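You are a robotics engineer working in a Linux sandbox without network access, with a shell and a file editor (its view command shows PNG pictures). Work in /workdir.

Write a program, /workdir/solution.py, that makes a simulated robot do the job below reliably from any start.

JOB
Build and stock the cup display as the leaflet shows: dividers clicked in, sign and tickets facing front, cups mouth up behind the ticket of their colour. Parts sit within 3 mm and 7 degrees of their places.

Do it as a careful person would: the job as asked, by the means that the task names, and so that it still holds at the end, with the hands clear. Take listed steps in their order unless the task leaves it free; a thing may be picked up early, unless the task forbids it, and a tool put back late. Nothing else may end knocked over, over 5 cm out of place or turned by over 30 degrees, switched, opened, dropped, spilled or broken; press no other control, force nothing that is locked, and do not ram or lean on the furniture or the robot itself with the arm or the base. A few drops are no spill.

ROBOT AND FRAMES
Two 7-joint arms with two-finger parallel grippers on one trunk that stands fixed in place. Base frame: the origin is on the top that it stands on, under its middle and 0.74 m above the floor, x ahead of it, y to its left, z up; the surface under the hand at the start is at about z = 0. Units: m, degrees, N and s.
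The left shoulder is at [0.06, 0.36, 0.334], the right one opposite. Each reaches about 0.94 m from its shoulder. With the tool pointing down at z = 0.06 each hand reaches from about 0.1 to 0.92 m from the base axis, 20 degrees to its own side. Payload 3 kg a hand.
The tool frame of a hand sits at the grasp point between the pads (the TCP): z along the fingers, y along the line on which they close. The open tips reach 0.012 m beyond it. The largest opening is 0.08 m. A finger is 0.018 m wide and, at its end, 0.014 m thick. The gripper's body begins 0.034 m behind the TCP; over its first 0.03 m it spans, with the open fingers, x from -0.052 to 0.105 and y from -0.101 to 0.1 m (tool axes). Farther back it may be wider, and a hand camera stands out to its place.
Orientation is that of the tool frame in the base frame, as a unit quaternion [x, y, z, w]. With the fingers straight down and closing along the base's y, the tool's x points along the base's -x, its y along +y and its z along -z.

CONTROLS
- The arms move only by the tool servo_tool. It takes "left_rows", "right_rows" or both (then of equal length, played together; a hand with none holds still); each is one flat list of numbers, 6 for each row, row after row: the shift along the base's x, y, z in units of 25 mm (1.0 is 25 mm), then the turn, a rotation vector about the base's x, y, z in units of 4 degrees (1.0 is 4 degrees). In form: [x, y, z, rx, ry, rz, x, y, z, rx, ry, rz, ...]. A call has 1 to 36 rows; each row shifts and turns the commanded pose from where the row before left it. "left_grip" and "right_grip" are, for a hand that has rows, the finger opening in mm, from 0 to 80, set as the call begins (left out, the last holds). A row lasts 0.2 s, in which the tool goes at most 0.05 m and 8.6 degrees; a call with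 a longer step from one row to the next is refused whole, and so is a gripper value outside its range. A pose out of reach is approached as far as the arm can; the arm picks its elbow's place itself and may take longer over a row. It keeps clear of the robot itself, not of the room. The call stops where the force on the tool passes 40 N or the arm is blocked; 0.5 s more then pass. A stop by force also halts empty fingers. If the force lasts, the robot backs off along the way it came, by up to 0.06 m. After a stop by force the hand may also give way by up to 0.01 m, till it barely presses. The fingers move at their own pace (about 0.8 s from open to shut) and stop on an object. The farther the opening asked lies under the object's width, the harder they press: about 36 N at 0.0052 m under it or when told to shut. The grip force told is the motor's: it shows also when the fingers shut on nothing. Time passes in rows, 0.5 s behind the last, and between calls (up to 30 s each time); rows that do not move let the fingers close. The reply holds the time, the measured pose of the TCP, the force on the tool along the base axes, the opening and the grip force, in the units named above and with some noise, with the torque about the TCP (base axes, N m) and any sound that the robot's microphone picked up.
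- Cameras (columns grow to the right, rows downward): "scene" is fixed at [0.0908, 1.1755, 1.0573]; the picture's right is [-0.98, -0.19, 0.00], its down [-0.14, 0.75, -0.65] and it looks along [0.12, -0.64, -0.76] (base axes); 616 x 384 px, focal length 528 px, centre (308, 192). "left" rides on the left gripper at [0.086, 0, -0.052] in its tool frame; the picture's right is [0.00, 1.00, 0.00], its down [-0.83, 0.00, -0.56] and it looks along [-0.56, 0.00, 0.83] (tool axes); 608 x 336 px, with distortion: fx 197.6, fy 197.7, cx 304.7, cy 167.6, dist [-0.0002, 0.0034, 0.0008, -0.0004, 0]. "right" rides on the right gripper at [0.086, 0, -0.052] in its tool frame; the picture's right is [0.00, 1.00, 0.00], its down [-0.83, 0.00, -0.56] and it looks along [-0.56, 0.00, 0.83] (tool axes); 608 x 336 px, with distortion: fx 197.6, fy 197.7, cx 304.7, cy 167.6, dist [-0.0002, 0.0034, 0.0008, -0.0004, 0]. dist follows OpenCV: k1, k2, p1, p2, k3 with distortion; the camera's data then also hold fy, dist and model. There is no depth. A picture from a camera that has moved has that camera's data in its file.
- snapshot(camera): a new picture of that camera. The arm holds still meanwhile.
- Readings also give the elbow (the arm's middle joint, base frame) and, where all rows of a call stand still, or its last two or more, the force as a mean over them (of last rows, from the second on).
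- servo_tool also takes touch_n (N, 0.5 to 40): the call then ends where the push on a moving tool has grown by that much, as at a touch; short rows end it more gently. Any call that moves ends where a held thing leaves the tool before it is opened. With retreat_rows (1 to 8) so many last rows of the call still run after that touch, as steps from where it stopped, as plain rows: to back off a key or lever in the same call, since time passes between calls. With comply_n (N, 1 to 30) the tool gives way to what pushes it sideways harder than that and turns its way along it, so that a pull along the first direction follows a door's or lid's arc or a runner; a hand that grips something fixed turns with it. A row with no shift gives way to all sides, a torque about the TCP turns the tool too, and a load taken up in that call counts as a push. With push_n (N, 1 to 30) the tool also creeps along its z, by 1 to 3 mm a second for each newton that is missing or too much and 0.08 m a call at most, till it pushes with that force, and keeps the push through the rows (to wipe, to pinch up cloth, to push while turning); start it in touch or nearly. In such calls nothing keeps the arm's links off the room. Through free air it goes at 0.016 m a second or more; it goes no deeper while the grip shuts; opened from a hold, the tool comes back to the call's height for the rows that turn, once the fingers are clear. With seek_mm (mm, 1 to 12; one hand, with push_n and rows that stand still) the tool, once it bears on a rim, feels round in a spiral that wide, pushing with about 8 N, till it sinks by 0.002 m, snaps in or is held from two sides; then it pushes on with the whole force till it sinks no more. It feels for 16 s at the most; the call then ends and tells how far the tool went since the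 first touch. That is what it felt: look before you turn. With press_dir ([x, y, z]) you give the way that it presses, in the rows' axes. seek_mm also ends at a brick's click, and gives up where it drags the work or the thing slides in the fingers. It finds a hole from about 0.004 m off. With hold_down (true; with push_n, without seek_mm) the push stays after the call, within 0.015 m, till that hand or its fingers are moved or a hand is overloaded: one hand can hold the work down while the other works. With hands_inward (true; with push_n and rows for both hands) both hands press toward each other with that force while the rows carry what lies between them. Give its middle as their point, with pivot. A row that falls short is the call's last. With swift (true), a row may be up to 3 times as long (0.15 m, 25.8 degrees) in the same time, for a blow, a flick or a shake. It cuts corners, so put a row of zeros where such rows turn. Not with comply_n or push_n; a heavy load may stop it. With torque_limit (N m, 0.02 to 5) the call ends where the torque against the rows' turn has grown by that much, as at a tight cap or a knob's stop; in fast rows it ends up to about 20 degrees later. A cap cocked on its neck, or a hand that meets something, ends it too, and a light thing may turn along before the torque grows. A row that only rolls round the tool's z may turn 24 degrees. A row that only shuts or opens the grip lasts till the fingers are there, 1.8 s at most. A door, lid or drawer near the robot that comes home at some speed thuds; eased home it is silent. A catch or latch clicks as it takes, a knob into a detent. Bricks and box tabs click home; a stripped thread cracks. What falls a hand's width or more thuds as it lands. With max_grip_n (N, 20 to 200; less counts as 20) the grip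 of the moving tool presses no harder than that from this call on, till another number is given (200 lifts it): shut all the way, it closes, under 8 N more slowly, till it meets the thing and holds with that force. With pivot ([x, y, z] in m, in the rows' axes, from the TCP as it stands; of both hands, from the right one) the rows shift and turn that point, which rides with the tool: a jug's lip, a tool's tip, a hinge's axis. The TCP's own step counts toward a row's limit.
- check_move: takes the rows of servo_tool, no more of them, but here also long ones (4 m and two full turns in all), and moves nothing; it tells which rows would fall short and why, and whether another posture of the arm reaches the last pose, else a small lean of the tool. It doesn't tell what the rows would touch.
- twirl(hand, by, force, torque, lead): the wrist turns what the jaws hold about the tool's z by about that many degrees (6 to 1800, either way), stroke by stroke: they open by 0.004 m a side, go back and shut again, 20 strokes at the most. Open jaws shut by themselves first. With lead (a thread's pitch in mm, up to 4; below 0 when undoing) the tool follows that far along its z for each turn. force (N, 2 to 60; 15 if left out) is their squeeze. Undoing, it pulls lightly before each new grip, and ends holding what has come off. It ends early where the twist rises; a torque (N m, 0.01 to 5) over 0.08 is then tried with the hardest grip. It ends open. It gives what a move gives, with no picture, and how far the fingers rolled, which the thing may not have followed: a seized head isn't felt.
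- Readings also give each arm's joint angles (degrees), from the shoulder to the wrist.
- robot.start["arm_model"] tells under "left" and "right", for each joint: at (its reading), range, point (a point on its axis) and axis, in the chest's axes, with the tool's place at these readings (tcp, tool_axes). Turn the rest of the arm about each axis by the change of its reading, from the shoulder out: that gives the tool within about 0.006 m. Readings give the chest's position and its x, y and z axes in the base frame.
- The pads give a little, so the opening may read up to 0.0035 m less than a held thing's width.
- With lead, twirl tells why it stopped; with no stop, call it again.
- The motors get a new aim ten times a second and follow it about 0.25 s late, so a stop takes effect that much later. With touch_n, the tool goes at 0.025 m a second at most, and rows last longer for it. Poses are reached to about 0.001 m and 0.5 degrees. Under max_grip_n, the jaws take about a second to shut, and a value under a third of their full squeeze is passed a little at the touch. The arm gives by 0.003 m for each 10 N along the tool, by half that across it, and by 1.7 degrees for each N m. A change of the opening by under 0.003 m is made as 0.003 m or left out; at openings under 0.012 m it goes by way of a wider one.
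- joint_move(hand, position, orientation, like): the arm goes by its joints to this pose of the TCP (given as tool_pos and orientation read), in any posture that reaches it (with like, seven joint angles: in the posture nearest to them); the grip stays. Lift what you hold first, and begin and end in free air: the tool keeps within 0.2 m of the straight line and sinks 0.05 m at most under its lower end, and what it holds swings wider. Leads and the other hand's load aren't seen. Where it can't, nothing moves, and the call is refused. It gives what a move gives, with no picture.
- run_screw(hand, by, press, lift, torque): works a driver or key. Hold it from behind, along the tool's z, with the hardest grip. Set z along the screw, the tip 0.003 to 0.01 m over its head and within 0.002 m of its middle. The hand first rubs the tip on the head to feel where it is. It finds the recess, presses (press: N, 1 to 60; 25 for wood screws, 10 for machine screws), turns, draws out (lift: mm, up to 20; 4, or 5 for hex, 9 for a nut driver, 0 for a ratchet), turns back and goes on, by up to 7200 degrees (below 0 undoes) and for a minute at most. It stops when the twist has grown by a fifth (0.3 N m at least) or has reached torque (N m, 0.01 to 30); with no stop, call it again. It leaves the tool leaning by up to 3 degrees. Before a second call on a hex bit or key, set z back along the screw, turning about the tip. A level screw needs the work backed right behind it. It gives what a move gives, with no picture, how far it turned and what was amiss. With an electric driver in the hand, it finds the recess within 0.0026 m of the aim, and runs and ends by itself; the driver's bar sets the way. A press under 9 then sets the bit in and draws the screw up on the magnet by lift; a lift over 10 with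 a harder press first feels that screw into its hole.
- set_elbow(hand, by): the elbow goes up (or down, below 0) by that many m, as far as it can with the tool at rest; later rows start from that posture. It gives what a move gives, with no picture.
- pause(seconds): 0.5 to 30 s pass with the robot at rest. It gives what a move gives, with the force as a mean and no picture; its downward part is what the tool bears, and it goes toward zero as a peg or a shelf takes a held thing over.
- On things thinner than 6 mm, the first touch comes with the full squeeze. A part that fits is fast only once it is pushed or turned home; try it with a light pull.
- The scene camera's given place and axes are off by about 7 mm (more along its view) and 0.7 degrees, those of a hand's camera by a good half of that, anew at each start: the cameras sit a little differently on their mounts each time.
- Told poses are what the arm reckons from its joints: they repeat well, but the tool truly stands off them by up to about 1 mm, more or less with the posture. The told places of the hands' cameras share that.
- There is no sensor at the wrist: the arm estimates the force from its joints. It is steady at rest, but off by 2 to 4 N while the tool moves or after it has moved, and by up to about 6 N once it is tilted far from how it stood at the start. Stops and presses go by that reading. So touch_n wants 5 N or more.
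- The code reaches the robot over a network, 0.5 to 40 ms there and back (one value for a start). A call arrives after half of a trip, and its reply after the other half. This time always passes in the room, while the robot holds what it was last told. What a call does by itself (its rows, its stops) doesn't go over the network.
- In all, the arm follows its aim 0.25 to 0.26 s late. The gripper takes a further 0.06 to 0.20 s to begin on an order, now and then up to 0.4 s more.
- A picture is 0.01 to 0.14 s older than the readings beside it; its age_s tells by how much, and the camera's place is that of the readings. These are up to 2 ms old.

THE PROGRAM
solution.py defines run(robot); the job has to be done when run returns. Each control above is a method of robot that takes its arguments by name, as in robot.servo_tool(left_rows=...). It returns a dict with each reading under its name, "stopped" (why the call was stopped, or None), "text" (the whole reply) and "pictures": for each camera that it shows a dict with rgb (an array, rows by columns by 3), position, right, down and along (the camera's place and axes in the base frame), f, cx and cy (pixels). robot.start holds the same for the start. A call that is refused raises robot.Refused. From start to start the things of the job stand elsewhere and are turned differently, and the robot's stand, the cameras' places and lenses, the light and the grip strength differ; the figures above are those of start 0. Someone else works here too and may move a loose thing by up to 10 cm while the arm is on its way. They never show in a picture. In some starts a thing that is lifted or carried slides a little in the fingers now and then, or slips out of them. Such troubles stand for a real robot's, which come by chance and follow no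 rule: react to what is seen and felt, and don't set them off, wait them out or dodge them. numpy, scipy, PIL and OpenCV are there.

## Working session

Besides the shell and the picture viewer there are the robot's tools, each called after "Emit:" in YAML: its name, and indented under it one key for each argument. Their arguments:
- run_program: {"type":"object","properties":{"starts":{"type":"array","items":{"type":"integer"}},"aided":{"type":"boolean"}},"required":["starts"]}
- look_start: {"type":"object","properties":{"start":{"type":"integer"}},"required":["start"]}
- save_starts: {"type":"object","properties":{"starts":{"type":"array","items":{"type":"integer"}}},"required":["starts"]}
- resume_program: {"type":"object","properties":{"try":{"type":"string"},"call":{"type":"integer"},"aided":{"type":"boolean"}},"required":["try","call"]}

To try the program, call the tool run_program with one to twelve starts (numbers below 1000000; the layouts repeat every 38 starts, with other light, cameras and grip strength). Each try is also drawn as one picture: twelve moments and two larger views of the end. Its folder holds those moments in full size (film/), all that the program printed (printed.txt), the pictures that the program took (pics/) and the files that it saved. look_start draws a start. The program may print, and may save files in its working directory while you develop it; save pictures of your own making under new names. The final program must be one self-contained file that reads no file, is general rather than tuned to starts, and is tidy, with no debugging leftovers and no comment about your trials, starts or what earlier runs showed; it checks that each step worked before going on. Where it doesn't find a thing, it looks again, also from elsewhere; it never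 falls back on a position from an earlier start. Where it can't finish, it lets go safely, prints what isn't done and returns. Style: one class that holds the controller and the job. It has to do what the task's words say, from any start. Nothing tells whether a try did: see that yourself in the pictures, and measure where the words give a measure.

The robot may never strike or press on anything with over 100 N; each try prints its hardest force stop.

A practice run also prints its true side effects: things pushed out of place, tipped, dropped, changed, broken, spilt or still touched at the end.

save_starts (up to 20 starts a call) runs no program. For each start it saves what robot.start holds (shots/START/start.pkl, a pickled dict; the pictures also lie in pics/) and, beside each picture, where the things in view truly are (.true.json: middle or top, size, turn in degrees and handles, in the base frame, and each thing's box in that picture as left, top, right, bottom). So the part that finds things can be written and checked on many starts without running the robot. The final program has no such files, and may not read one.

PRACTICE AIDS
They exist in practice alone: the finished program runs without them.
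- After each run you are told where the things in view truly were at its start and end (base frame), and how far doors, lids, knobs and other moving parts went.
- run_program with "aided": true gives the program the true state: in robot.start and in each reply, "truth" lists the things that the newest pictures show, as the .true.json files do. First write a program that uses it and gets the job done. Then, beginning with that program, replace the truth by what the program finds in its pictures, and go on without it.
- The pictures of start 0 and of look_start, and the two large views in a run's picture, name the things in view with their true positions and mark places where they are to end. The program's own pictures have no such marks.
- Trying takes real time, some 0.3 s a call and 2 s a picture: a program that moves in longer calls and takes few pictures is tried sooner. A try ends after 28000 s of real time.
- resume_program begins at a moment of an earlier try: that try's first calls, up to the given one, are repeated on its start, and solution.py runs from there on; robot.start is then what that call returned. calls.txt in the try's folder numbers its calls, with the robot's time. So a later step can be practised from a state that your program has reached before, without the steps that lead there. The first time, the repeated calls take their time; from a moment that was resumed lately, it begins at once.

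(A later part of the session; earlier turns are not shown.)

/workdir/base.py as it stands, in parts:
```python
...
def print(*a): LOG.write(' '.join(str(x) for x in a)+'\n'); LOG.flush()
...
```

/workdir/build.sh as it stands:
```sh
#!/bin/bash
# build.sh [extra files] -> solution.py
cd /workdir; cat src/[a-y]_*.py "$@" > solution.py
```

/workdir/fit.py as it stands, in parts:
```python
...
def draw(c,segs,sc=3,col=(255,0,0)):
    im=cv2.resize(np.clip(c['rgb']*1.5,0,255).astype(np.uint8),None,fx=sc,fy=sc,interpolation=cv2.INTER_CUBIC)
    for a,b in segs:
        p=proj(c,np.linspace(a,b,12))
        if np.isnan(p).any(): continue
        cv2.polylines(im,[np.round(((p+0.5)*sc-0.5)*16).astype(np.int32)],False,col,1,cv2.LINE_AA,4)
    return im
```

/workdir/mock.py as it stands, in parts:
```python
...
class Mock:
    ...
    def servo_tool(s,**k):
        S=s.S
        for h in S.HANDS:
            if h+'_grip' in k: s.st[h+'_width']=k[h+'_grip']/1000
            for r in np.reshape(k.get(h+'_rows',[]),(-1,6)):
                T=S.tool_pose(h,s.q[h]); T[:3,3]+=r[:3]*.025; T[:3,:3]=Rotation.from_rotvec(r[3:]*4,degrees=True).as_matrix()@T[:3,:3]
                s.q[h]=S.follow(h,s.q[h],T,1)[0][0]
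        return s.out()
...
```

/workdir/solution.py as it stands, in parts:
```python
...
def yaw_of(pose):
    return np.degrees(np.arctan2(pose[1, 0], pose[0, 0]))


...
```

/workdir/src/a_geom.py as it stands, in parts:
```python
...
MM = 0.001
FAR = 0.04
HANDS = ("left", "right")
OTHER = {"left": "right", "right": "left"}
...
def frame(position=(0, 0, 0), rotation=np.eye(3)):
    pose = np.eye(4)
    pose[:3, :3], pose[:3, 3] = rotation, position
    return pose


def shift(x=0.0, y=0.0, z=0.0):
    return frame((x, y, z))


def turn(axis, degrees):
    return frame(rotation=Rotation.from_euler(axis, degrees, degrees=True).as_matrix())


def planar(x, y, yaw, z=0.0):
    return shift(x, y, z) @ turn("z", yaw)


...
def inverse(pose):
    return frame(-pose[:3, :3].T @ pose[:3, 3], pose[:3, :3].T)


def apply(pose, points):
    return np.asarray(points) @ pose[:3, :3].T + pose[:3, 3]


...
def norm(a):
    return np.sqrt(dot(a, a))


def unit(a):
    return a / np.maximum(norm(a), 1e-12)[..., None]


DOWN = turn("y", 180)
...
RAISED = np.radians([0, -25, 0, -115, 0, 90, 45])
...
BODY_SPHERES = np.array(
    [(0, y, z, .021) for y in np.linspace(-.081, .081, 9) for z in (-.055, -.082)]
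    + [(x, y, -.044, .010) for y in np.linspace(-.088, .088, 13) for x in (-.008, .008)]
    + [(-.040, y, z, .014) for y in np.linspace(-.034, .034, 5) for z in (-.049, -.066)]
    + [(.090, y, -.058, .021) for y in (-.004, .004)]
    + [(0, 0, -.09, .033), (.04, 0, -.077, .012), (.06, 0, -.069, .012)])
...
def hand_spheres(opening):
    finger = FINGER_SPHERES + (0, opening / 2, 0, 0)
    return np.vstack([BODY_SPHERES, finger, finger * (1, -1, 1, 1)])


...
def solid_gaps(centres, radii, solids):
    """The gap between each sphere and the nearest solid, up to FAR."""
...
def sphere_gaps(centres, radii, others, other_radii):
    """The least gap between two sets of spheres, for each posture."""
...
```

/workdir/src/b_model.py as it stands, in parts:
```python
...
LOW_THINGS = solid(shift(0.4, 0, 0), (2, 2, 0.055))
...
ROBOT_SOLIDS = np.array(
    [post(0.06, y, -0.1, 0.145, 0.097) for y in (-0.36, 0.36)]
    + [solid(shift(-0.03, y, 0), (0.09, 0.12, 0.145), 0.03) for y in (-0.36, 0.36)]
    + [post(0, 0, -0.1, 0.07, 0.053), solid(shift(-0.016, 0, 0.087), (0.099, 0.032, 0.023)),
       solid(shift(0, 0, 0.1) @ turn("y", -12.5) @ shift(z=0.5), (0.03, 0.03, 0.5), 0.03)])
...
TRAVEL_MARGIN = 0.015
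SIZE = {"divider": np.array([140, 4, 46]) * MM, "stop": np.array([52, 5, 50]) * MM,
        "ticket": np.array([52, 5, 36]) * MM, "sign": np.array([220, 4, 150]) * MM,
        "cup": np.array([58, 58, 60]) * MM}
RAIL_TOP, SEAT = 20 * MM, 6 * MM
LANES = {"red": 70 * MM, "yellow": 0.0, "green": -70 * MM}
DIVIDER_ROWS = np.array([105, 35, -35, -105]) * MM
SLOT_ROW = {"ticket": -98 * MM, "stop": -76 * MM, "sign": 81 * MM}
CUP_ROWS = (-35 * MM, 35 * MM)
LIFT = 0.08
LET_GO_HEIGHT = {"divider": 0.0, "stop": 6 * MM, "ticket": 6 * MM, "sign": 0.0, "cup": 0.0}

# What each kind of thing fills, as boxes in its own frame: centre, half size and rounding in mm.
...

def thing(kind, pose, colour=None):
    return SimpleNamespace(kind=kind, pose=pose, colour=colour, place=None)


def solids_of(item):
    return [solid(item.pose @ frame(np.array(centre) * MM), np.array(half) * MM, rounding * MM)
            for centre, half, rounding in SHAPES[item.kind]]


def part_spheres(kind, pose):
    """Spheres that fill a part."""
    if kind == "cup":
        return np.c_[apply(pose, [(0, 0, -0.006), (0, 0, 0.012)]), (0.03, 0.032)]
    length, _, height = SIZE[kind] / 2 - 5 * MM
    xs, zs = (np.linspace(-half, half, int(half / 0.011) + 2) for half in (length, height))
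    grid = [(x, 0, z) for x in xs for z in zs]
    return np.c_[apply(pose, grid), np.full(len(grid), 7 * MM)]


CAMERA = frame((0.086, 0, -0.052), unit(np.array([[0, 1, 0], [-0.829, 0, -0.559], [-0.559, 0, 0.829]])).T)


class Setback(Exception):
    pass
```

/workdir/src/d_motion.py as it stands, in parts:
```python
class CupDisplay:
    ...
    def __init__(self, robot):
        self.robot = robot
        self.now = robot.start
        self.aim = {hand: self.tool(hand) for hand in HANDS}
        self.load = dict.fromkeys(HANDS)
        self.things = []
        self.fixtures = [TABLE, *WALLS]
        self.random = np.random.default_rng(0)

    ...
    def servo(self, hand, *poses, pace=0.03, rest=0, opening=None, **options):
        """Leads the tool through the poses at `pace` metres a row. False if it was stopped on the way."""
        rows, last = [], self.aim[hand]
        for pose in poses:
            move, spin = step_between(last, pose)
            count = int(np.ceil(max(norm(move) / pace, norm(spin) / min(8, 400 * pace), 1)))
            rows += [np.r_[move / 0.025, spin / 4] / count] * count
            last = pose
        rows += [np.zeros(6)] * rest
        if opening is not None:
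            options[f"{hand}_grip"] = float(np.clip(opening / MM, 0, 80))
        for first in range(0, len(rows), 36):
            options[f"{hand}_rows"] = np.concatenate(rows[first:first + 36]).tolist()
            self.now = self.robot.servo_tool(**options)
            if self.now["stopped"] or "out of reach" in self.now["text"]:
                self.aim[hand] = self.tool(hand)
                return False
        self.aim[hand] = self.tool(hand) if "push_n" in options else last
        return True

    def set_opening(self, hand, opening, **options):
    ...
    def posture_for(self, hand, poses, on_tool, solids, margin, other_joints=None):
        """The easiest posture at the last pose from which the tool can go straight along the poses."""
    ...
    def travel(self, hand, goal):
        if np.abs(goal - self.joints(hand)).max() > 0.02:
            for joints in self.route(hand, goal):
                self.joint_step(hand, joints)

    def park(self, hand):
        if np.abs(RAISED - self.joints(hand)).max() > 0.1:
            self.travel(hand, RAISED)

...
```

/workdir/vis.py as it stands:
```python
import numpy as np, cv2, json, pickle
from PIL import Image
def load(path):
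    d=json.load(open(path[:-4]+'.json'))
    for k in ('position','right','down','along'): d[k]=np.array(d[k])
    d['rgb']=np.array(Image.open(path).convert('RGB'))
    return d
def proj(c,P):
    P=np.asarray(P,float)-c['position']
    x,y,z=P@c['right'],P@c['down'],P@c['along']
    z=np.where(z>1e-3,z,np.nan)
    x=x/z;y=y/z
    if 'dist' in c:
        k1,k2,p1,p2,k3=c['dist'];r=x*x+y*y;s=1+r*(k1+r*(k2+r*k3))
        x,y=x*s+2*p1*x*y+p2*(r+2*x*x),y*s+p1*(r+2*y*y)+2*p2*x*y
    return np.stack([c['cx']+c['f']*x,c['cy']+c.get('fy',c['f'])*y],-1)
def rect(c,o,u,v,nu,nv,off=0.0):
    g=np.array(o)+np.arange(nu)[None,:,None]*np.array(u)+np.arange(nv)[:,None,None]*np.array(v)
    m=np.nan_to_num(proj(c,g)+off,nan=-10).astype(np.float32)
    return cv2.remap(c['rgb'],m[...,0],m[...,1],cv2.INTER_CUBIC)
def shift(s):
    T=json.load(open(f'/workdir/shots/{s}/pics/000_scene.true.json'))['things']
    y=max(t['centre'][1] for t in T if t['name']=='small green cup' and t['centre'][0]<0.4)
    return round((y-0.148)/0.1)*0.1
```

View /workdir/tmp/m.png

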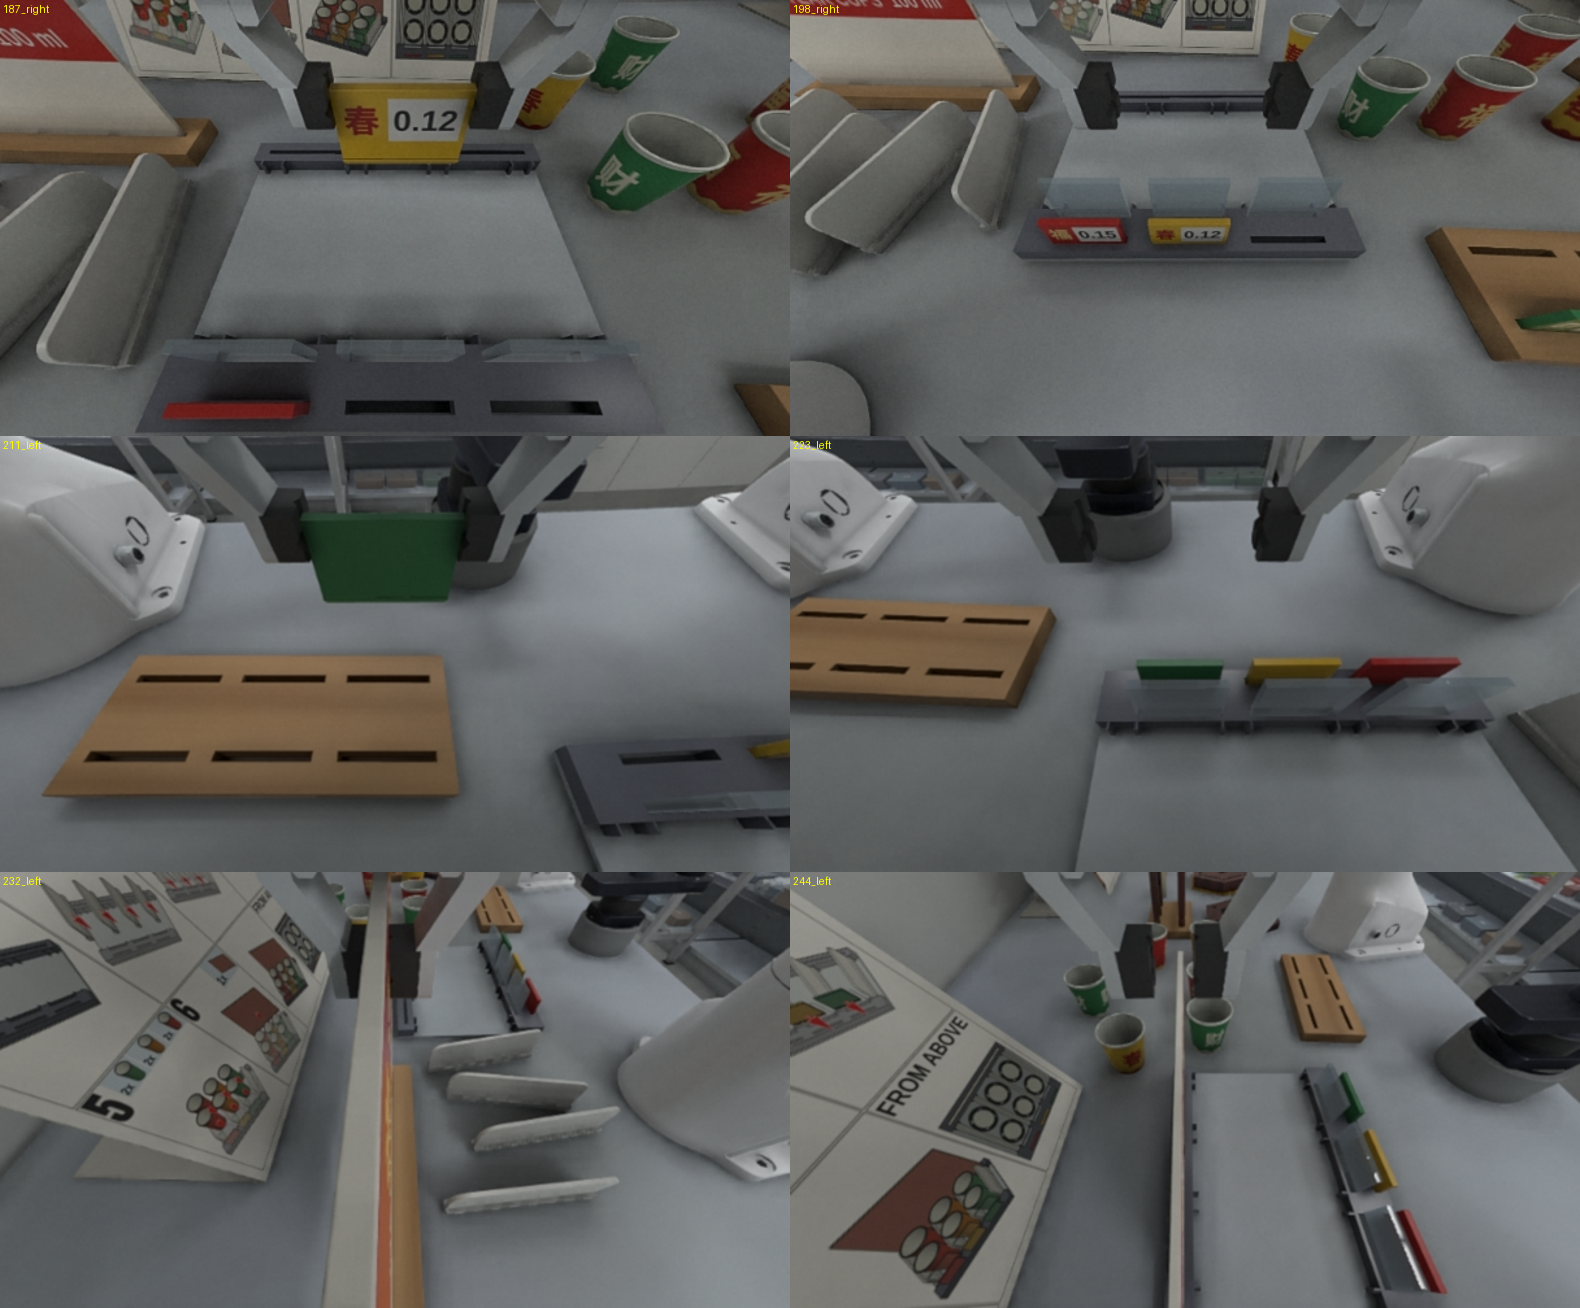

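```bash
cd /workdir && head -n 16 runs/017_start5/log.txt | cut -c1-200; head -n 20 runs/013_start5/log.txt | cut -c1-200; cat mock.py; python3 - <<'E'
import pickle,json
s=pickle.load(open('shots/1/start.pkl','rb')); print([k for k in s])
for t in json.load(open('shots/1/pics/000_scene.true.json'))['things']: print({k:v for k,v in t.items() if k!='box'})
E
```

```text
r face lean0 at[0,0,18] op21 c2.0
down r [ 189.4 -158.7   48.2] e [-0.6  0.3  0.2] [-0.2  0.   0. ] F [ 1  0 -1] w 21.7  
shut r [ 190.4 -158.5   48.2] e [0.4 0.5 0.2] [-0.2  0.   0. ] F [ 2  0 -1] w 4.6  
up r [ 189.8 -159.   127.9] e [-0.2  0.  -0.1] [-0.2  0.   0. ] F [ 2  1 -2] w 4.6  
above sg1 dx -2.6 dy 0.3 sink -2.2 rot [-0.1  5.8  0. ] e [0.2 0.4 0.1] F [-1  3  0] w 4.6  
seek 4.5 dx -1.0 dy 2.3 sink 12.7 rot [-0.1  4.9 -0.1] e [0. 0. 0.] F [-1  1  2] w 4.6 hand): it sank and bears again, or is held from two sides; the co ['the right tool went since the first touch: [0
up dx -0.7 dy 2.2 sink 3.3 rot [-0.1  5.9  0. ] e [ 0.3 -0.  -0.3] F [-1  2 -2] w 4.6  
wall dx 0.3 dy 1.8 sink 2.1 rot [-0.1  6.4  0. ] e [0. 0. 0.] F [-2  2  0] w 4.6 and): the force on the tool changed by as much as was asked; the  
level dx 0.2 dy 2.4 sink 4.2 rot [-0.2 -0.1 -0.1] e [ 0.1  0.8 -1.2] F [-4  0  2] w 4.6  
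push dx -0.5 dy 2.3 sink 12.5 rot [-0.2 -0.1 -0.1] e [0. 0. 0.] F [-1  1  3] w 4.6 and): the force on the tool changed by as much as was asked; the  
play dx 0.1 dy 2.6 sink 11.3 rot [0.4 0.4 0. ] e [-0.6  0.   0.4] F [-5  1  0] w 4.6  
play dx -0.6 dy 2.0 sink 12.0 rot [ 0.2 -0.2 -0.1] e [ 1.2 -0.4 -0.6] F [2 0 1] w 4.6  
play dx -0.4 dy 2.5 sink 12.1 rot [ 0.2 -0.   0. ] e [ 0.1 -1.4 -0.6] F [ 0 -3  0] w 4.6  
play dx 0.3 dy 1.9 sink 11.8 rot [ 0.6 -0.1 -0.1] e [ 0.7  0.7 -0.3] F [0 3 0] w 4.6  
r face lean12 at[0,0,18] op21 c1.3
down r [194.  -90.9  48.4] e [0.  0.1 0.4] [-0.   0.1 -0.1] F [ 1  0 -2] w 21.7  
r face lean0 at[0,0,14] op20 c0.9
down r [291.3 299.3  37.5] e [ 0.3 -0.7  0.5] [-0.1  0.1  0. ] F [3 0 2] w 20.1  
shut r [291.1 300.4  37.2] e [0.1 0.4 0.2] [-0.1  0.1  0. ] F [ 2 -1  1] w 3.4  
up r [290.9 299.2 116.8] e [-0.1 -0.8 -0.2] [-0.1  0.2  0. ] F [ 2  0 -1] w 3.4  
above dx -3.3 dy -0.6 sink -5.1 rot [0.2 2.5 0.1] e [-0.3 -0.9  0.1] F [ 0 -2  0] w 3.4  
sunk dx -3.2 dy -0.1 sink 3.9 rot [0.2 2.5 0.1] e [-0.2 -0.4  0.1] F [1 0 2] w 3.4  
wall dx 2.5 dy 0.1 sink 4.0 rot [0.2 2.6 0.1] e [-0.4 -0.2  0.2] F [-2 -1  0] w 3.4  
level dx 2.3 dy 0.2 sink 3.9 rot [-0.2  0.3 -0. ] e [0.5 0.3 0.5] F [2 2 1] w 3.4  
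7 dx 2.3 dy 0.2 sink 6.6 rot [-0.2  0.3 -0. ] e [0.8 0.3 0.8] F [2 2 0] w 3.4  
10 dx 2.1 dy 0.1 sink 10.0 rot [-0.2  0.3 -0. ] e [0.6 0.2 0.4] F [1 1 0] w 3.4  
12 dx 2.4 dy 0.1 sink 12.0 rot [-0.2  0.3 -0. ] e [0.9 0.2 0.4] F [0 0 3] w 3.4  
14 dx 2.4 dy 0.3 sink 12.0 rot [-0.2  0.3 -0. ] e [0.9 0.4 2.4] F [0 0 6] w 3.4  
16 dx 2.5 dy 0.2 sink 12.1 rot [-0.1  0.3 -0. ] e [1.  0.3 4.3] F [0 0 9] w 3.4  
18 dx 2.5 dy 0.5 sink 11.9 rot [0.1 0.1 0. ] e [0.9 0.4 6.2] F [ 0 -2 13] w 3.4  
20 dx 2.2 dy 0.1 sink 13.2 rot [0.1 0.2 0. ] e [0.6 0.  7.1] F [-2 -7 17] w 3.4  ['heard: snap']
22 dx 2.2 dy 0.1 sink 13.2 rot [0.1 0.2 0. ] e [0.6 0.  9.1] F [-3 -9 21] w 3.4  
back dx 2.2 dy -0.1 sink 13.2 rot [0.  0.2 0. ] e [ 0.6 -0.1  1.1] F [1 0 4] w 3.4  
pull dx 2.2 dy -0.2 sink 13.0 rot [-0.1  0.1 -0. ] e [ 0.6 -0.1 -1.9] F [ 2  3 -4] w 3.4  
r face lean12 at[0,0,14] op20 c0.7
down r [270.9 358.5  37.2] e [-0.1 -0.5  0.2] [ 0.1 -0.1 -0.1] F [ 1  0 -1] w 20.5  
import pickle, numpy as np
from scipy.spatial.transform import Rotation
class Mock:
    class Refused(Exception): pass
    def __init__(s,S,start):
        s.S=S; s.start=pickle.load(open(f'/workdir/shots/{start}/start.pkl','rb')); s.st=dict(s.start); s.calls=0; s.jm=0
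        s.q={h:np.radians(S.READING_SIGN*np.array(s.st[h+'_joint angles'])+S.READING_ZERO) for h in S.HANDS}
    def out(s,stopped=None):
        S=s.S; s.st=dict(s.st); s.calls+=1
        for h in S.HANDS:
            T=S.tool_pose(h,s.q[h]); s.st[h+'_tool_pos']=T[:3,3]; s.st[h+'_orientation']=Rotation.from_matrix(T[:3,:3]).as_quat()
            s.st[h+'_joint angles']=(np.degrees(s.q[h])-S.READING_ZERO)*S.READING_SIGN
        s.st['stopped']=stopped; s.st['text']=''; return s.st
    def joint_move(s,hand,position,orientation,like):
        s.jm+=1; s.q[hand]=np.radians(s.S.READING_SIGN*np.array(like)+s.S.READING_ZERO); return s.out()
    def servo_tool(s,**k):
        S=s.S
        for h in S.HANDS:
            if h+'_grip' in k: s.st[h+'_width']=k[h+'_grip']/1000
            for r in np.reshape(k.get(h+'_rows',[]),(-1,6)):
                T=S.tool_pose(h,s.q[h]); T[:3,3]+=r[:3]*.025; T[:3,:3]=Rotation.from_rotvec(r[3:]*4,degrees=True).as_matrix()@T[:3,:3]
                s.q[h]=S.follow(h,s.q[h],T,1)[0][0]
        return s.out()
    def snapshot(s,camera): return s.out()
['stopped', 'text', 'time_s', 'left_tool_pos', 'left_orientation', 'left_ft_force', 'left_wrist_torque', 'left_width', 'left_grasp_force', 'left_joint angles', 'left_elbow', 'right_tool_pos', 'right_orientation', 'right_ft_force', 'right_wrist_torque', 'right_width', 'right_grasp_force', 'right_joint angles', 'right_elbow', 'chest position', 'chest axes', 'pictures', 'arm_model']
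{'name': 'front stop', 'centre': [0.159, 0.107, 0.03], 'size': [0.052, 0.005, 0.05], 'yaw': -58.0, 'tilt': 0, 'foot_top_z': [0.005, 0.055]}
{'name': 'red price ticket', 'centre': [0.155, 0.024, 0.023], 'size': [0.052, 0.005, 0.036], 'yaw': -58.0, 'tilt': 0, 'foot_top_z': [0.005, 0.041]}
{'name': 'small red cup', 'centre': [0.35, 0.06, 0.03], 'size': [0.058, 0.058, 0.06], 'yaw': -90.0, 'tilt': 0, 'foot_top_z': [0.0, 0.06]}
{'name': 'small red cup', 'centre': [0.554, 0.011, 0.03], 'size': [0.058, 0.058, 0.06], 'yaw': -121.0, 'tilt': 0, 'foot_top_z': [0.0, 0.06]}
{'name': 'front stop', 'centre': [0.196, 0.05, 0.03], 'size': [0.052, 0.005, 0.05], 'yaw': -58.0, 'tilt': 0, 'foot_top_z': [0.005, 0.055]}
{'name': 'yellow price ticket', 'centre': [0.191, -0.034, 0.023], 'size': [0.052, 0.005, 0.036], 'yaw': -58.0, 'tilt': 0, 'foot_top_z': [0.005, 0.041]}
{'name': 'small yellow cup', 'centre': [0.317, -0.059, 0.03], 'size': [0.058, 0.058, 0.06], 'yaw': -81.0, 'tilt': 0, 'foot_top_z': [0.0, 0.06]}
{'name': 'small yellow cup', 'centre': [0.448, 0.215, 0.03], 'size': [0.058, 0.058, 0.06], 'yaw': -93.0, 'tilt': 0, 'foot_top_z': [0.0, 0.06]}
{'name': 'front stop', 'centre': [0.232, -0.008, 0.03], 'size': [0.052, 0.005, 0.05], 'yaw': -58.0, 'tilt': 0, 'foot_top_z': [0.005, 0.055]}
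{'name': 'green price ticket', 'centre': [0.119, 0.081, 0.023], 'size': [0.052, 0.005, 0.036], 'yaw': -58.0, 'tilt': 0, 'foot_top_z': [0.005, 0.041]}
{'name': 'small green cup', 'centre': [0.35, 0.148, 0.03], 'size': [0.058, 0.058, 0.06], 'yaw': -40.0, 'tilt': 0, 'foot_top_z': [0.0, 0.06]}
{'name': 'small green cup', 'centre': [0.512, 0.117, 0.03], 'size': [0.058, 0.058, 0.06], 'yaw': -55.0, 'tilt': 0, 'foot_top_z': [0.0, 0.06]}
{'name': 'header sign', 'centre': [0.429, 0.627, 0.08], 'size': [0.22, 0.004, 0.15], 'yaw': -78.0, 'tilt': 2, 'foot_top_z': [0.005, 0.155]}
{'name': 'lane divider', 'centre': [0.221, 0.487, 0.023], 'size': [0.012, 0.14, 0.046], 'yaw': -90.0, 'tilt': 0, 'foot_top_z': [0.0, 0.046]}
{'name': 'lane divider', 'centre': [0.288, 0.541, 0.023], 'size': [0.012, 0.14, 0.046], 'yaw': -89.0, 'tilt': 0, 'foot_top_z': [0.0, 0.046]}
{'name': 'lane divider', 'centre': [0.266, 0.6, 0.004], 'size': [0.012, 0.14, 0.046], 'yaw': 86.0, 'tilt': 96, 'foot_top_z': [-0.004, 0.013]}
```

```bash
cd /workdir && cp -r src tmp/src_ctx2 && python3 - <<'E'
import re
p='src/b_model.py'; s=open(p).read()
s=s.replace('''RAIL_TOP, SEAT = 20 * MM, 6 * MM''','''SEAT, SLOT_DEPTH = 6 * MM, 13 * MM''')
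s=s.replace('''LET_GO_HEIGHT = {"divider": 0.0, "stop": 6 * MM, "ticket": 6 * MM, "sign": 0.0, "cup": 0.0}
''','''ENTRY_PITCH = {"divider": 6.5, "stop": 6.5, "ticket": 6.5, "sign": 4.5}
ENTRY_INSET = 3.5 * MM
''')
s=s[:s.index('\n\nclass Setback')]
s=s.replace('''def thing(kind, pose, colour=None):
    return SimpleNamespace(kind=kind, pose=pose, colour=colour, place=None)
''','''def thing(kind, pose, colour=None):
    return SimpleNamespace(kind=kind, pose=pose, colour=colour, place=None)


def places_in(tray):
    """Where the leaflet puts each part, in the order of its steps."""
    spots = [("divider", None, 0, y, 0) for y in DIVIDER_ROWS]
    spots += [("stop", None, SLOT_ROW["stop"], y, 90) for y in LANES.values()]
    spots += [("ticket", colour, SLOT_ROW["ticket"], y, 90) for colour, y in LANES.items()]
    spots += [("cup", colour, x, y, 0) for x in CUP_ROWS for colour, y in LANES.items()]
    spots += [("sign", None, SLOT_ROW["sign"], 0, 90)]
    return [SimpleNamespace(kind=kind, colour=colour, lane=y, slotted=kind != "cup", item=None,
                            pose=tray @ planar(x, y, yaw, SEAT + SIZE[kind][2] / 2))
            for kind, colour, x, y, yaw in spots]


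def pitched(kind, side, along, across, sink, pitch):
    """A part's pose in the frame of its place, one lower corner leading and `sink` below the slot's lip."""
    corner = SIZE[kind] / 2 * (side, 0, -1)
    return (frame(corner + (side * along, across, SLOT_DEPTH)) @ turn("y", side * pitch)
            @ shift(z=-sink) @ frame(-corner))


def slot_offsets(kind, side, pose):
    """The `along`, `across` and `sink` of a pitched pose."""
    corner = SIZE[kind] / 2 * (side, 0, -1)
    offset = apply(pose, corner) - corner
    sink = (SLOT_DEPTH - offset[2]) / pose[2, 2]
    crossing = offset + sink * pose[:3, 2]
    return side * crossing[0], crossing[1], sink
''')
open(p,'w').write(s)
p='src/d_motion.py'; s=open(p).read()
s=s.replace('Setback','RuntimeError')
s=s.replace('''            self.now = self.robot.servo_tool(**options)
''','''            self.now = self.robot.servo_tool(**options)
            self.heard += [line for line in self.now["text"].splitlines() if line.startswith("heard")]
''')
s=s.replace('''        self.things = []
''','''        self.things, self.places, self.heard = [], [], []
''')
open(p,'w').write(s)
E
cat > src/c_grasp.py <<'E'


# ---------------------------------------------------------------- grasps

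def grasp(pose, width, spare, cost, sides=(1, -1), drop=0.0, release=8 * MM):
    """A tool pose in the part's frame. Either of `sides` may lead into a slot, to be let go `drop` above its seat."""
    return SimpleNamespace(pose=pose, width=width, opening=width + spare, release=width + release,
                           cost=cost, sides=sides, drop=drop)


def usable(kind, holds):
    """The grasps in which the gripper's body keeps off the part, cheapest first."""
    body = solids_of(thing(kind, np.eye(4)))
    return sorted((hold for hold in holds
                   if solid_gaps(apply(hold.pose, BODY_SPHERES[:, :3]), BODY_SPHERES[:, 3], body).min() > 4 * MM),
                  key=lambda hold: hold.cost)


@functools.cache
def grasps_from_above(kind):
    """Grasps of an upright part. Long parts are taken near one end, so that they do not pivot on their leading corner."""
    length, thickness, height = SIZE[kind]
    found = []
    if kind == "cup":
        for lean, heading in itertools.product((0, 15, -15, 30, -30), range(15, 360, 30)):
            pose = turn("z", heading) @ shift(z=height / 2 + abs(lean) / 15 * MM) @ turn("y", lean) @ DOWN
            found.append(grasp(pose, length, 14 * MM, abs(lean) / 30))
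        return usable(kind, found)
    depths = {"divider": (9, 2), "stop": (7,), "ticket": (5,), "sign": (15,)}[kind]
    offsets = {"divider": (25, 15), "sign": (70, 55)}.get(kind, (0, 10))
    for lean, offset, side, depth, spare, flip in itertools.product(
            (0, 12, -12, 24, -24, 36, -36), offsets, (1, -1), depths, (16, 9), (0, 180)):
        if offset or side > 0:
            pose = shift(side * offset * MM, 0, height / 2 - depth * MM) @ turn("y", lean) @ turn("z", flip) @ DOWN
            cost = abs(lean) / 40 + 0.6 * (offset != offsets[0]) + 0.8 * (depth < depths[0]) + 0.5 * (spare < 16)
            found.append(grasp(pose, thickness, spare * MM, cost, (side,) if offsets[0] else (1, -1)))
    if kind in ("stop", "ticket"):
        for lean, offset, flip in itertools.product((0, 10, -10, 20, -20, 30, -30), (0, 4, -4), (90, -90)):
            pose = shift(0, offset * MM, height / 2 - 1 * MM) @ turn("x", lean) @ turn("z", flip) @ DOWN
            cost = 0.4 + abs(lean) / 40 + abs(offset) / 8
            found.append(grasp(pose, length, 12 * MM, cost, drop=6 * MM, release=3 * MM))
    return usable(kind, found)


def grasps_when_fallen(item):
    """Grasps of a part that lies on its side, away from its top so that the other hand can take it there."""
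    length, _, height = SIZE[item.kind]
    upward = item.pose[2, :3]
    level = frame(rotation=Rotation.align_vectors([upward], [(0, np.sign(upward[1]), 0)])[0].as_matrix())
    toward_face = turn("x", 90 * np.sign(upward[1]))
    found = []
    if item.kind == "divider":
        for offset, lean, flip in itertools.product((45, -45, 55, -55, 30, -30), (20, 10, 0, 30), (0, 180)):
            tilt = turn("y", -lean * np.sign(offset))
            reach = item.pose[2, 3] - 12.7 * MM * np.cos(np.radians(lean)) - 9 * MM * np.sin(np.radians(lean))
            pose = level @ toward_face @ shift(offset * MM, 0, reach) @ tilt @ turn("z", flip)
            found.append(grasp(pose, height, 14 * MM, abs(lean - 20) / 40 + abs(abs(offset) - 45) / 30))
    return usable(item.kind, found)


def alike(kind, pose):
    """The poses in which a part looks the same."""
    turns = {"cup": range(0, 360, 30), "divider": (0, 180), "stop": (0, 180)}.get(kind, (0,))
    return [pose @ turn("z", angle) for angle in turns]


def upright(item):
    return item.pose[2, 2] > 0.9


def hands_apart(first, second):
    """Whether one hand can come to its grasp and the other can leave its own without their touching."""
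    def swept(hold, opening, backs):
        spheres = hand_spheres(opening)
        return (np.vstack([apply(hold.pose @ shift(z=-back), spheres[:, :3]) for back in backs]),
                np.tile(spheres[:, 3], len(backs)))

    backs = (0, 0.015, 0.035)
    return min(sphere_gaps(*swept(first, first.width, (0,)), *swept(second, second.opening, backs)),
               sphere_gaps(*swept(first, first.opening, backs), *swept(second, second.width, (0,)))) > 5 * MM


def meeting_poses(giver, first, second):
    """Poses of a part in the air at which both tools point down and toward each other."""
    giving, taking = first.pose[:3, 2], second.pose[:3, 2]
    toward = (0, -1 if giver == "left" else 1, 0)
    facing = Rotation.align_vectors([toward, (0, 0, -1)], [unit(giving - taking), unit(giving + taking + 1e-3)])[0]
    for swing, heading in itertools.product((20, -10, 50), (0, 30, -30)):
        yield planar(0.38, 0, heading, 0.36) @ turn("y", -swing) @ frame(rotation=facing.as_matrix())
E
cat > src/e_handle.py <<'E'

    # ------------------------------------------------------------ choosing a grasp

    def approach(self, hand, stages, solids, clearance):
        """The posture above the last of some low tool poses (each with its opening) from which the hand reaches all."""
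        gap = FAR
        for tool, opening in stages:
            spheres = hand_spheres(opening)
            centres = np.array([apply(shift(z=up) @ tool, spheres[:, :3]) for up in (0, 0.008, 0.02)])
            gap = min(gap, solid_gaps(centres, spheres[:, 3], solids).min() - clearance)
            if gap < 0 or solid_gaps(centres, spheres[:, 3], ROBOT_SOLIDS).min() < 0:
                return None
        poses = [tool for tool, _ in stages]
        poses += [shift(z=share * LIFT) @ poses[-1] for share in (0.5, 1)]
        found = self.posture_for(hand, poses, BODY_SPHERES, solids, -0.01, RAISED)
        if found:
            found.cost += np.exp(-gap / (2 * MM))
        return found

    def way_to_take(self, hand, item, hold):
        clearance = 1 * MM if upright(item) else -0.5 * MM
        return self.approach(hand, [(item.pose @ hold.pose, hold.opening)], self.solids(without=[item]), clearance)

    def way_to_leave(self, hand, item, hold, place):
        """The cheapest way to leave the part at the place: its end pose, its leading side and the posture above."""
        solids, ways = self.solids(without=[item]), []
        for end, side in itertools.product(alike(item.kind, place.pose), hold.sides if place.slotted else (0,)):
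            stages = [(shift(z=hold.drop * abs(side)) @ end @ hold.pose, hold.release)]
            if side:
                entry = pitched(item.kind, side, 0, 0, 4 * MM, ENTRY_PITCH[item.kind])
                stages.append((end @ entry @ hold.pose, hold.width))
            key = (hand, hold.release, np.round([tool for tool, _ in stages], 4).tobytes(), id(item))
            if key not in self.known_ways:
                self.known_ways[key] = self.approach(hand, stages, solids, -0.5 * MM if hold.drop else 0.5 * MM)
            way = self.known_ways[key]
            if way:
                ways.append(SimpleNamespace(hand=hand, hold=hold, end=end, side=side, joints=way.joints, cost=way.cost))
        return min(ways, key=lambda way: way.cost, default=None)

    def plan_transfer(self, item, place, bound=np.inf):
        """The cheapest way in which one hand takes an upright part and leaves it at the place."""
        best = None
        for hold, hand in itertools.product(grasps_from_above(item.kind) if upright(item) else (), HANDS):
            if hold.cost + 1.0 > bound:
                break
            take = self.way_to_take(hand, item, hold)
            leave = take and self.way_to_leave(hand, item, hold, place)
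            if leave and hold.cost + take.cost + leave.cost < bound:
                bound = hold.cost + take.cost + leave.cost
                best = SimpleNamespace(item=item, place=place, hand=hand, hold=hold, joints=take.joints,
                                       meeting=None, leave=leave, cost=bound)
        return best

    def plan_meeting(self, giver, first, second):
        """Where in the air, and in which postures, one hand can pass a part to the other."""
        taker, solids = OTHER[giver], self.solids() + [LOW_THINGS]
        back, wrist = shift(z=-BACK_OFF), np.array([(0, 0, -0.12, 0.01)])
        for pose in meeting_poses(giver, first, second):
            give = self.posture_for(giver, [pose @ first.pose @ back, pose @ first.pose],
                                    hand_spheres(first.opening), solids, TRAVEL_MARGIN, RAISED)
            take = give and self.posture_for(taker, [pose @ second.pose, pose @ second.pose @ back],
                                             wrist, solids, TRAVEL_MARGIN, give.joints)
            if take and give.cost + take.cost < 2.5:
                return SimpleNamespace(give=give.joints, take=take.joints)
        return None

    def plan_handover(self, item, place, bound=np.inf):
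        """A way in which one hand picks up a fallen part and the other takes it over by its top."""
        if upright(item):
            return None
        takes = [(hand, hold, self.way_to_take(hand, item, hold))
                 for hold, hand in itertools.product(grasps_when_fallen(item), HANDS)]
        takes = sorted((take for take in takes if take[2]), key=lambda take: take[1].cost + take[2].cost)
        for hand, first, take in takes:
            cost = first.cost + take.cost
            for second in grasps_from_above(item.kind) if cost < bound else ():
                leave = hands_apart(first, second) and self.way_to_leave(OTHER[hand], item, second, place)
                meeting = leave and self.plan_meeting(hand, first, second)
                if meeting:
                    return SimpleNamespace(item=item, place=place, hand=hand, hold=first, joints=take.joints,
                                           meeting=meeting, leave=leave, cost=cost)
        return None

    def plan_regrasp(self, item, _place, bound=np.inf):
        """A way to stand a card in a lane of the tray, where it can be taken by its edges."""
        if item.kind not in ("stop", "ticket") or item.stood:
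            return None
        for lane, yaw in itertools.product((0, 70 * MM, -70 * MM), (0, 180)):
            pose = self.tray.pose @ planar(10 * MM, lane, yaw, SEAT + SIZE[item.kind][2] / 2)
            if all(norm(other.pose[:2, 3] - pose[:2, 3]) > 0.03 for other in self.things if other is not self.tray):
                plan = self.plan_transfer(item, SimpleNamespace(pose=pose, slotted=False), bound)
                if plan:
                    return plan
        return None

    def plan_next(self, kind):
        """The plan for the next part of a kind. The middle lane's card never goes in last, for want of room."""
        places = [place for place in self.places if place.kind == kind and not place.item]
        if kind in ("stop", "ticket") and len(places) == 2:
            places = [place for place in places if place.lane == 0] or places
        loose = [item for item in self.things if item.kind == kind and not item.place]
        self.known_ways = {}
        for planner in (self.plan_transfer, self.plan_handover, self.plan_regrasp):
            best = None
            if planner == self.plan_regrasp:
                middle = np.mean([item.pose[:3, 3] for item in loose] or [np.zeros(3)], 0)
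                loose.sort(key=lambda item: norm(item.pose[:3, 3] - middle))
            for place, item in itertools.product(places, loose):
                if item.colour == place.colour and not (best and best.cost < 2.0):
                    best = planner(item, place, best.cost if best else np.inf) or best
            if best:
                return best
        raise RuntimeError(f"no way to bring a {kind} to its place")
E
cat > src/f_insert.py <<'E'

    # ------------------------------------------------------------ taking and leaving

    def grip(self, hand, item, hold):
        """Shuts the fingers on a part. False if they end at another width than its own."""
        self.set_opening(hand, 0, max_grip_n=20 if item.kind == "cup" else 200)
        self.load[hand] = SimpleNamespace(item=item, hold=hold, pose=inverse(hold.pose))
        if not self.holds(hand):
            self.load[hand] = None
            self.set_opening(hand, hold.opening)
        return bool(self.load[hand])

    def holds(self, hand):
        width = self.load[hand].hold.width
        return max(width - 12 * MM, width / 2) < self.opening(hand) < width + 2.5 * MM

    def check_load(self, hand):
        if not self.holds(hand):
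            item, self.load[hand] = self.load[hand].item, None
            raise RuntimeError(f"a {item.kind} slipped out of the {hand} hand")

    def rise(self, hand, height):
        self.servo(hand, shift(z=min(height, 0.02)) @ self.aim[hand], pace=5 * MM)
        if height > 0.02:
            self.servo(hand, shift(z=height - 0.02) @ self.aim[hand])

    def pick(self, plan):
        hand, item, hold = plan.hand, plan.item, plan.hold
        self.park(OTHER[hand])
        self.set_opening(hand, hold.opening)
        self.travel(hand, plan.joints)
        self.look_again(hand, item)
        tool = item.pose @ hold.pose
        arrived = (self.servo(hand, shift(z=0.035) @ tool, touch_n=12)
                   and self.servo(hand, tool, touch_n=8, pace=4 * MM))
        taken = (arrived or norm(self.tool(hand)[:3, 3] - tool[:3, 3]) < 2.5 * MM) and self.grip(hand, item, hold)
        self.rise(hand, LIFT)
        if not taken:
            raise RuntimeError(f"the {hand} hand missed a {item.kind}")
        self.check_load(hand)

    def hand_over(self, plan):
        giver, taker, second = plan.hand, plan.leave.hand, plan.leave.hold
        self.travel(giver, plan.meeting.give)
        self.check_load(giver)
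        self.set_opening(taker, second.opening)
        self.travel(taker, plan.meeting.take)
        tool = self.tool(giver) @ self.load[giver].pose @ second.pose
        taken = self.servo(taker, tool, touch_n=8, pace=5 * MM) and self.grip(taker, plan.item, second)
        leaving = giver if taken else taker
        if taken:
            self.set_opening(giver, plan.hold.opening)
            self.load[giver] = None
        self.servo(leaving, self.aim[leaving] @ shift(z=-BACK_OFF), pace=0.01)
        self.park(leaving)
        if not taken:
            raise RuntimeError(f"the {taker} hand missed the {plan.item.kind} in the other hand")

    def insert(self, hand, end, side):
        """Sets one lower corner into the slot, slides it to the slot's end, levels the part and lowers it."""
        load = self.load[hand]
        kind, pitch = load.item.kind, ENTRY_PITCH[load.item.kind]

        def lead(*offsets, **options):
            return self.servo(hand, end @ pitched(kind, side, *offsets) @ inverse(load.pose), **options)

        def felt():
            return slot_offsets(kind, side, inverse(end) @ self.tool(hand) @ load.pose)

        self.heard.clear()
        if not lead(-ENTRY_INSET, 0, -20 * MM, pitch, touch_n=12):
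            raise RuntimeError(f"the {kind} met something above its slot")
        if not lead(-ENTRY_INSET, 0, 4 * MM, pitch, touch_n=5, pace=1.5 * MM):
            rim = felt()[2]
            self.servo(hand, rest=10, push_n=8, seek_mm=4, press_dir=[0, 0, -1])
            if felt()[2] < rim + 2 * MM:
                raise RuntimeError(f"the {kind} did not find its slot")
        along, across, sink = felt()
        sink = min(sink - 0.5 * MM, 4 * MM)
        lead(along, across, sink, pitch, pace=2 * MM)
        lead(6 * MM, across, sink, pitch, touch_n=5, pace=1 * MM)
        along, across, _ = felt()
        lead(along + 0.2 * MM, across, sink, 0, pace=2 * MM)
        bottom = SLOT_DEPTH - load.hold.drop if load.hold.drop else SLOT_DEPTH + 6 * MM
        lead(along - 0.2 * MM, across, bottom, 0, touch_n=8, pace=1.5 * MM)
        if kind == "divider":
            seat = felt()[2]
            for depth in np.arange(6, 13, 2) * MM:
                if not self.heard:
                    lead(along - 0.2 * MM, across, seat + depth, 0, pace=2 * MM, rest=1)
            lead(along - 0.2 * MM, across, felt()[2], 0, pace=2 * MM)

    def set_down(self, hand, end):
        tool = end @ inverse(self.load[hand].pose)
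        if not self.servo(hand, shift(z=0.02) @ tool, touch_n=8, pace=0.01):
            raise RuntimeError("the part met something above its place")
        self.servo(hand, shift(z=-0.7 * MM) @ tool, touch_n=5, pace=2 * MM, rest=1)

    def put(self, plan):
        leave, item = plan.leave, plan.item
        hand = leave.hand
        self.travel(hand, leave.joints)
        self.check_load(hand)
        self.check_hold(hand)
        if leave.side:
            self.insert(hand, leave.end, leave.side)
        else:
            self.set_down(hand, leave.end)
        self.check_load(hand)
        self.set_opening(hand, leave.hold.release)
        self.load[hand], item.pose = None, leave.end
        self.rise(hand, LIFT)
        self.check_placed(hand, item)
        if plan.place in self.places:
            plan.place.item, item.place = item, plan.place
        else:
            item.stood = True

    def carry_out(self, plan):
        self.pick(plan)
        if plan.meeting:
            self.hand_over(plan)
        self.put(plan)
E
sed -i 's/^LIFT = 0.08/LIFT, BACK_OFF = 0.08, 0.07/; s/colour=colour, place=None)/colour=colour, place=None, stood=False)/' src/b_model.py
sed -i 's/if plan.place in self.places:/if any(plan.place is place for place in self.places):/' src/f_insert.py
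python3 - <<'E'
import json
for k in (1,3,6,12,19,25,27,32,33):
    T={}
    for c in ['scene','left','right']:
        for t in json.load(open(f'/workdir/shots/{k}/pics/000_{c}.true.json'))['things']: T[(t['name'],tuple(t['centre']))]=t
    print(k,[(t['centre'],t['yaw'],t['tilt']) for t in T.values() if 'divider' in t['name'] and t['tilt']>10])
E
```

```text
1 [([0.266, 0.6, 0.004], 86.0, 96)]
3 [([0.262, 0.294, 0.004], -88.0, 96)]
6 [([0.307, 0.152, 0.004], 97.0, 96)]
12 [([0.292, 0.297, 0.004], -85.0, 96)]
19 [([0.221, 0.325, 0.004], 87.0, 96)]
25 []
27 [([0.279, 0.303, 0.004], -85.0, 96)]
32 [([0.294, 0.516, 0.004], 84.0, 96)]
33 []
```

```bash
cd /workdir && python3 - <<'E'
p='src/c_grasp.py'; s=open(p).read()
a=s.index('def grasps_when_fallen'); b=s.index('def alike')
s=s[:a]+'''def grasps_when_fallen(item):
    """Grasps of a part that lies on its side, away from its top so that the other hand can take it there."""
    length, _, height = SIZE[item.kind]
    ground = inverse(item.pose) @ planar(*item.pose[:2, 3], yaw_of(item.pose), item.pose[2, 3] - 4 * MM)
    found = []
    if item.kind == "divider":
        for offset, lean, flip in itertools.product((45, -45, 55, -55, 30, -30), (20, 10, 0, 30), (0, 180)):
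            tips = 12.5 * MM * np.cos(np.radians(lean)) + 9 * MM * np.sin(np.radians(lean))
            pose = ground @ shift(offset * MM, 0, tips) @ turn("y", lean * np.sign(offset)) @ turn("z", flip) @ DOWN
            found.append(grasp(pose, height, 14 * MM, abs(lean - 10) / 40 + abs(abs(offset) - 45) / 30))
    return usable(item.kind, found)


'''+s[b:]
open(p,'w').write(s)
E
./build.sh dev.py; ls runs/012_start6/pics | head -20; python3 - <<'E'
import sys; sys.path.insert(0,'/workdir')
from solution import *
import vis, fit, glob
P=planar(.307,.152,97+90,.004)@turn('x',96)
out=[]
for f in sorted(glob.glob('runs/012_start6/pics/*.png')):
    c=vis.load(f)
    if 'scene' in f: continue
    u=vis.proj(c,P[:3,3])
    if 120<u[0]<490 and 40<u[1]<300:
        segs=[apply(P,[(-.07,y,-.023),(.07,y,-.023)]) for y in (-.006,.006)]
        im=fit.draw(c,[],4); im2=fit.draw(c,segs,4); x,y=(u*4).astype(int)
        out+= [im[max(y-240,0):y+240,x-240:x+240],im2[max(y-240,0):y+240,x-240:x+240]]; print(f,u)
out=[cv2.resize(o,(480,480)) for o in out[:4]]
cv2.imwrite('tmp/m.png',np.hstack(out)[...,::-1])
E
```

```text
000_left.json
000_left.png
000_right.json
000_right.png
000_scene.json
000_scene.png
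003_right.json
003_right.png
006_right.json
006_right.png
008_right.json
008_right.png
012_left.json
012_left.png
014_left.json
014_left.png
016_left.json
016_left.png
runs/012_start6/pics/003_right.png [388.41893027 149.67051498]
runs/012_start6/pics/014_left.png [146.42963841 149.83444535]
runs/012_start6/pics/016_left.png [267.26390927 148.843624  ]
```

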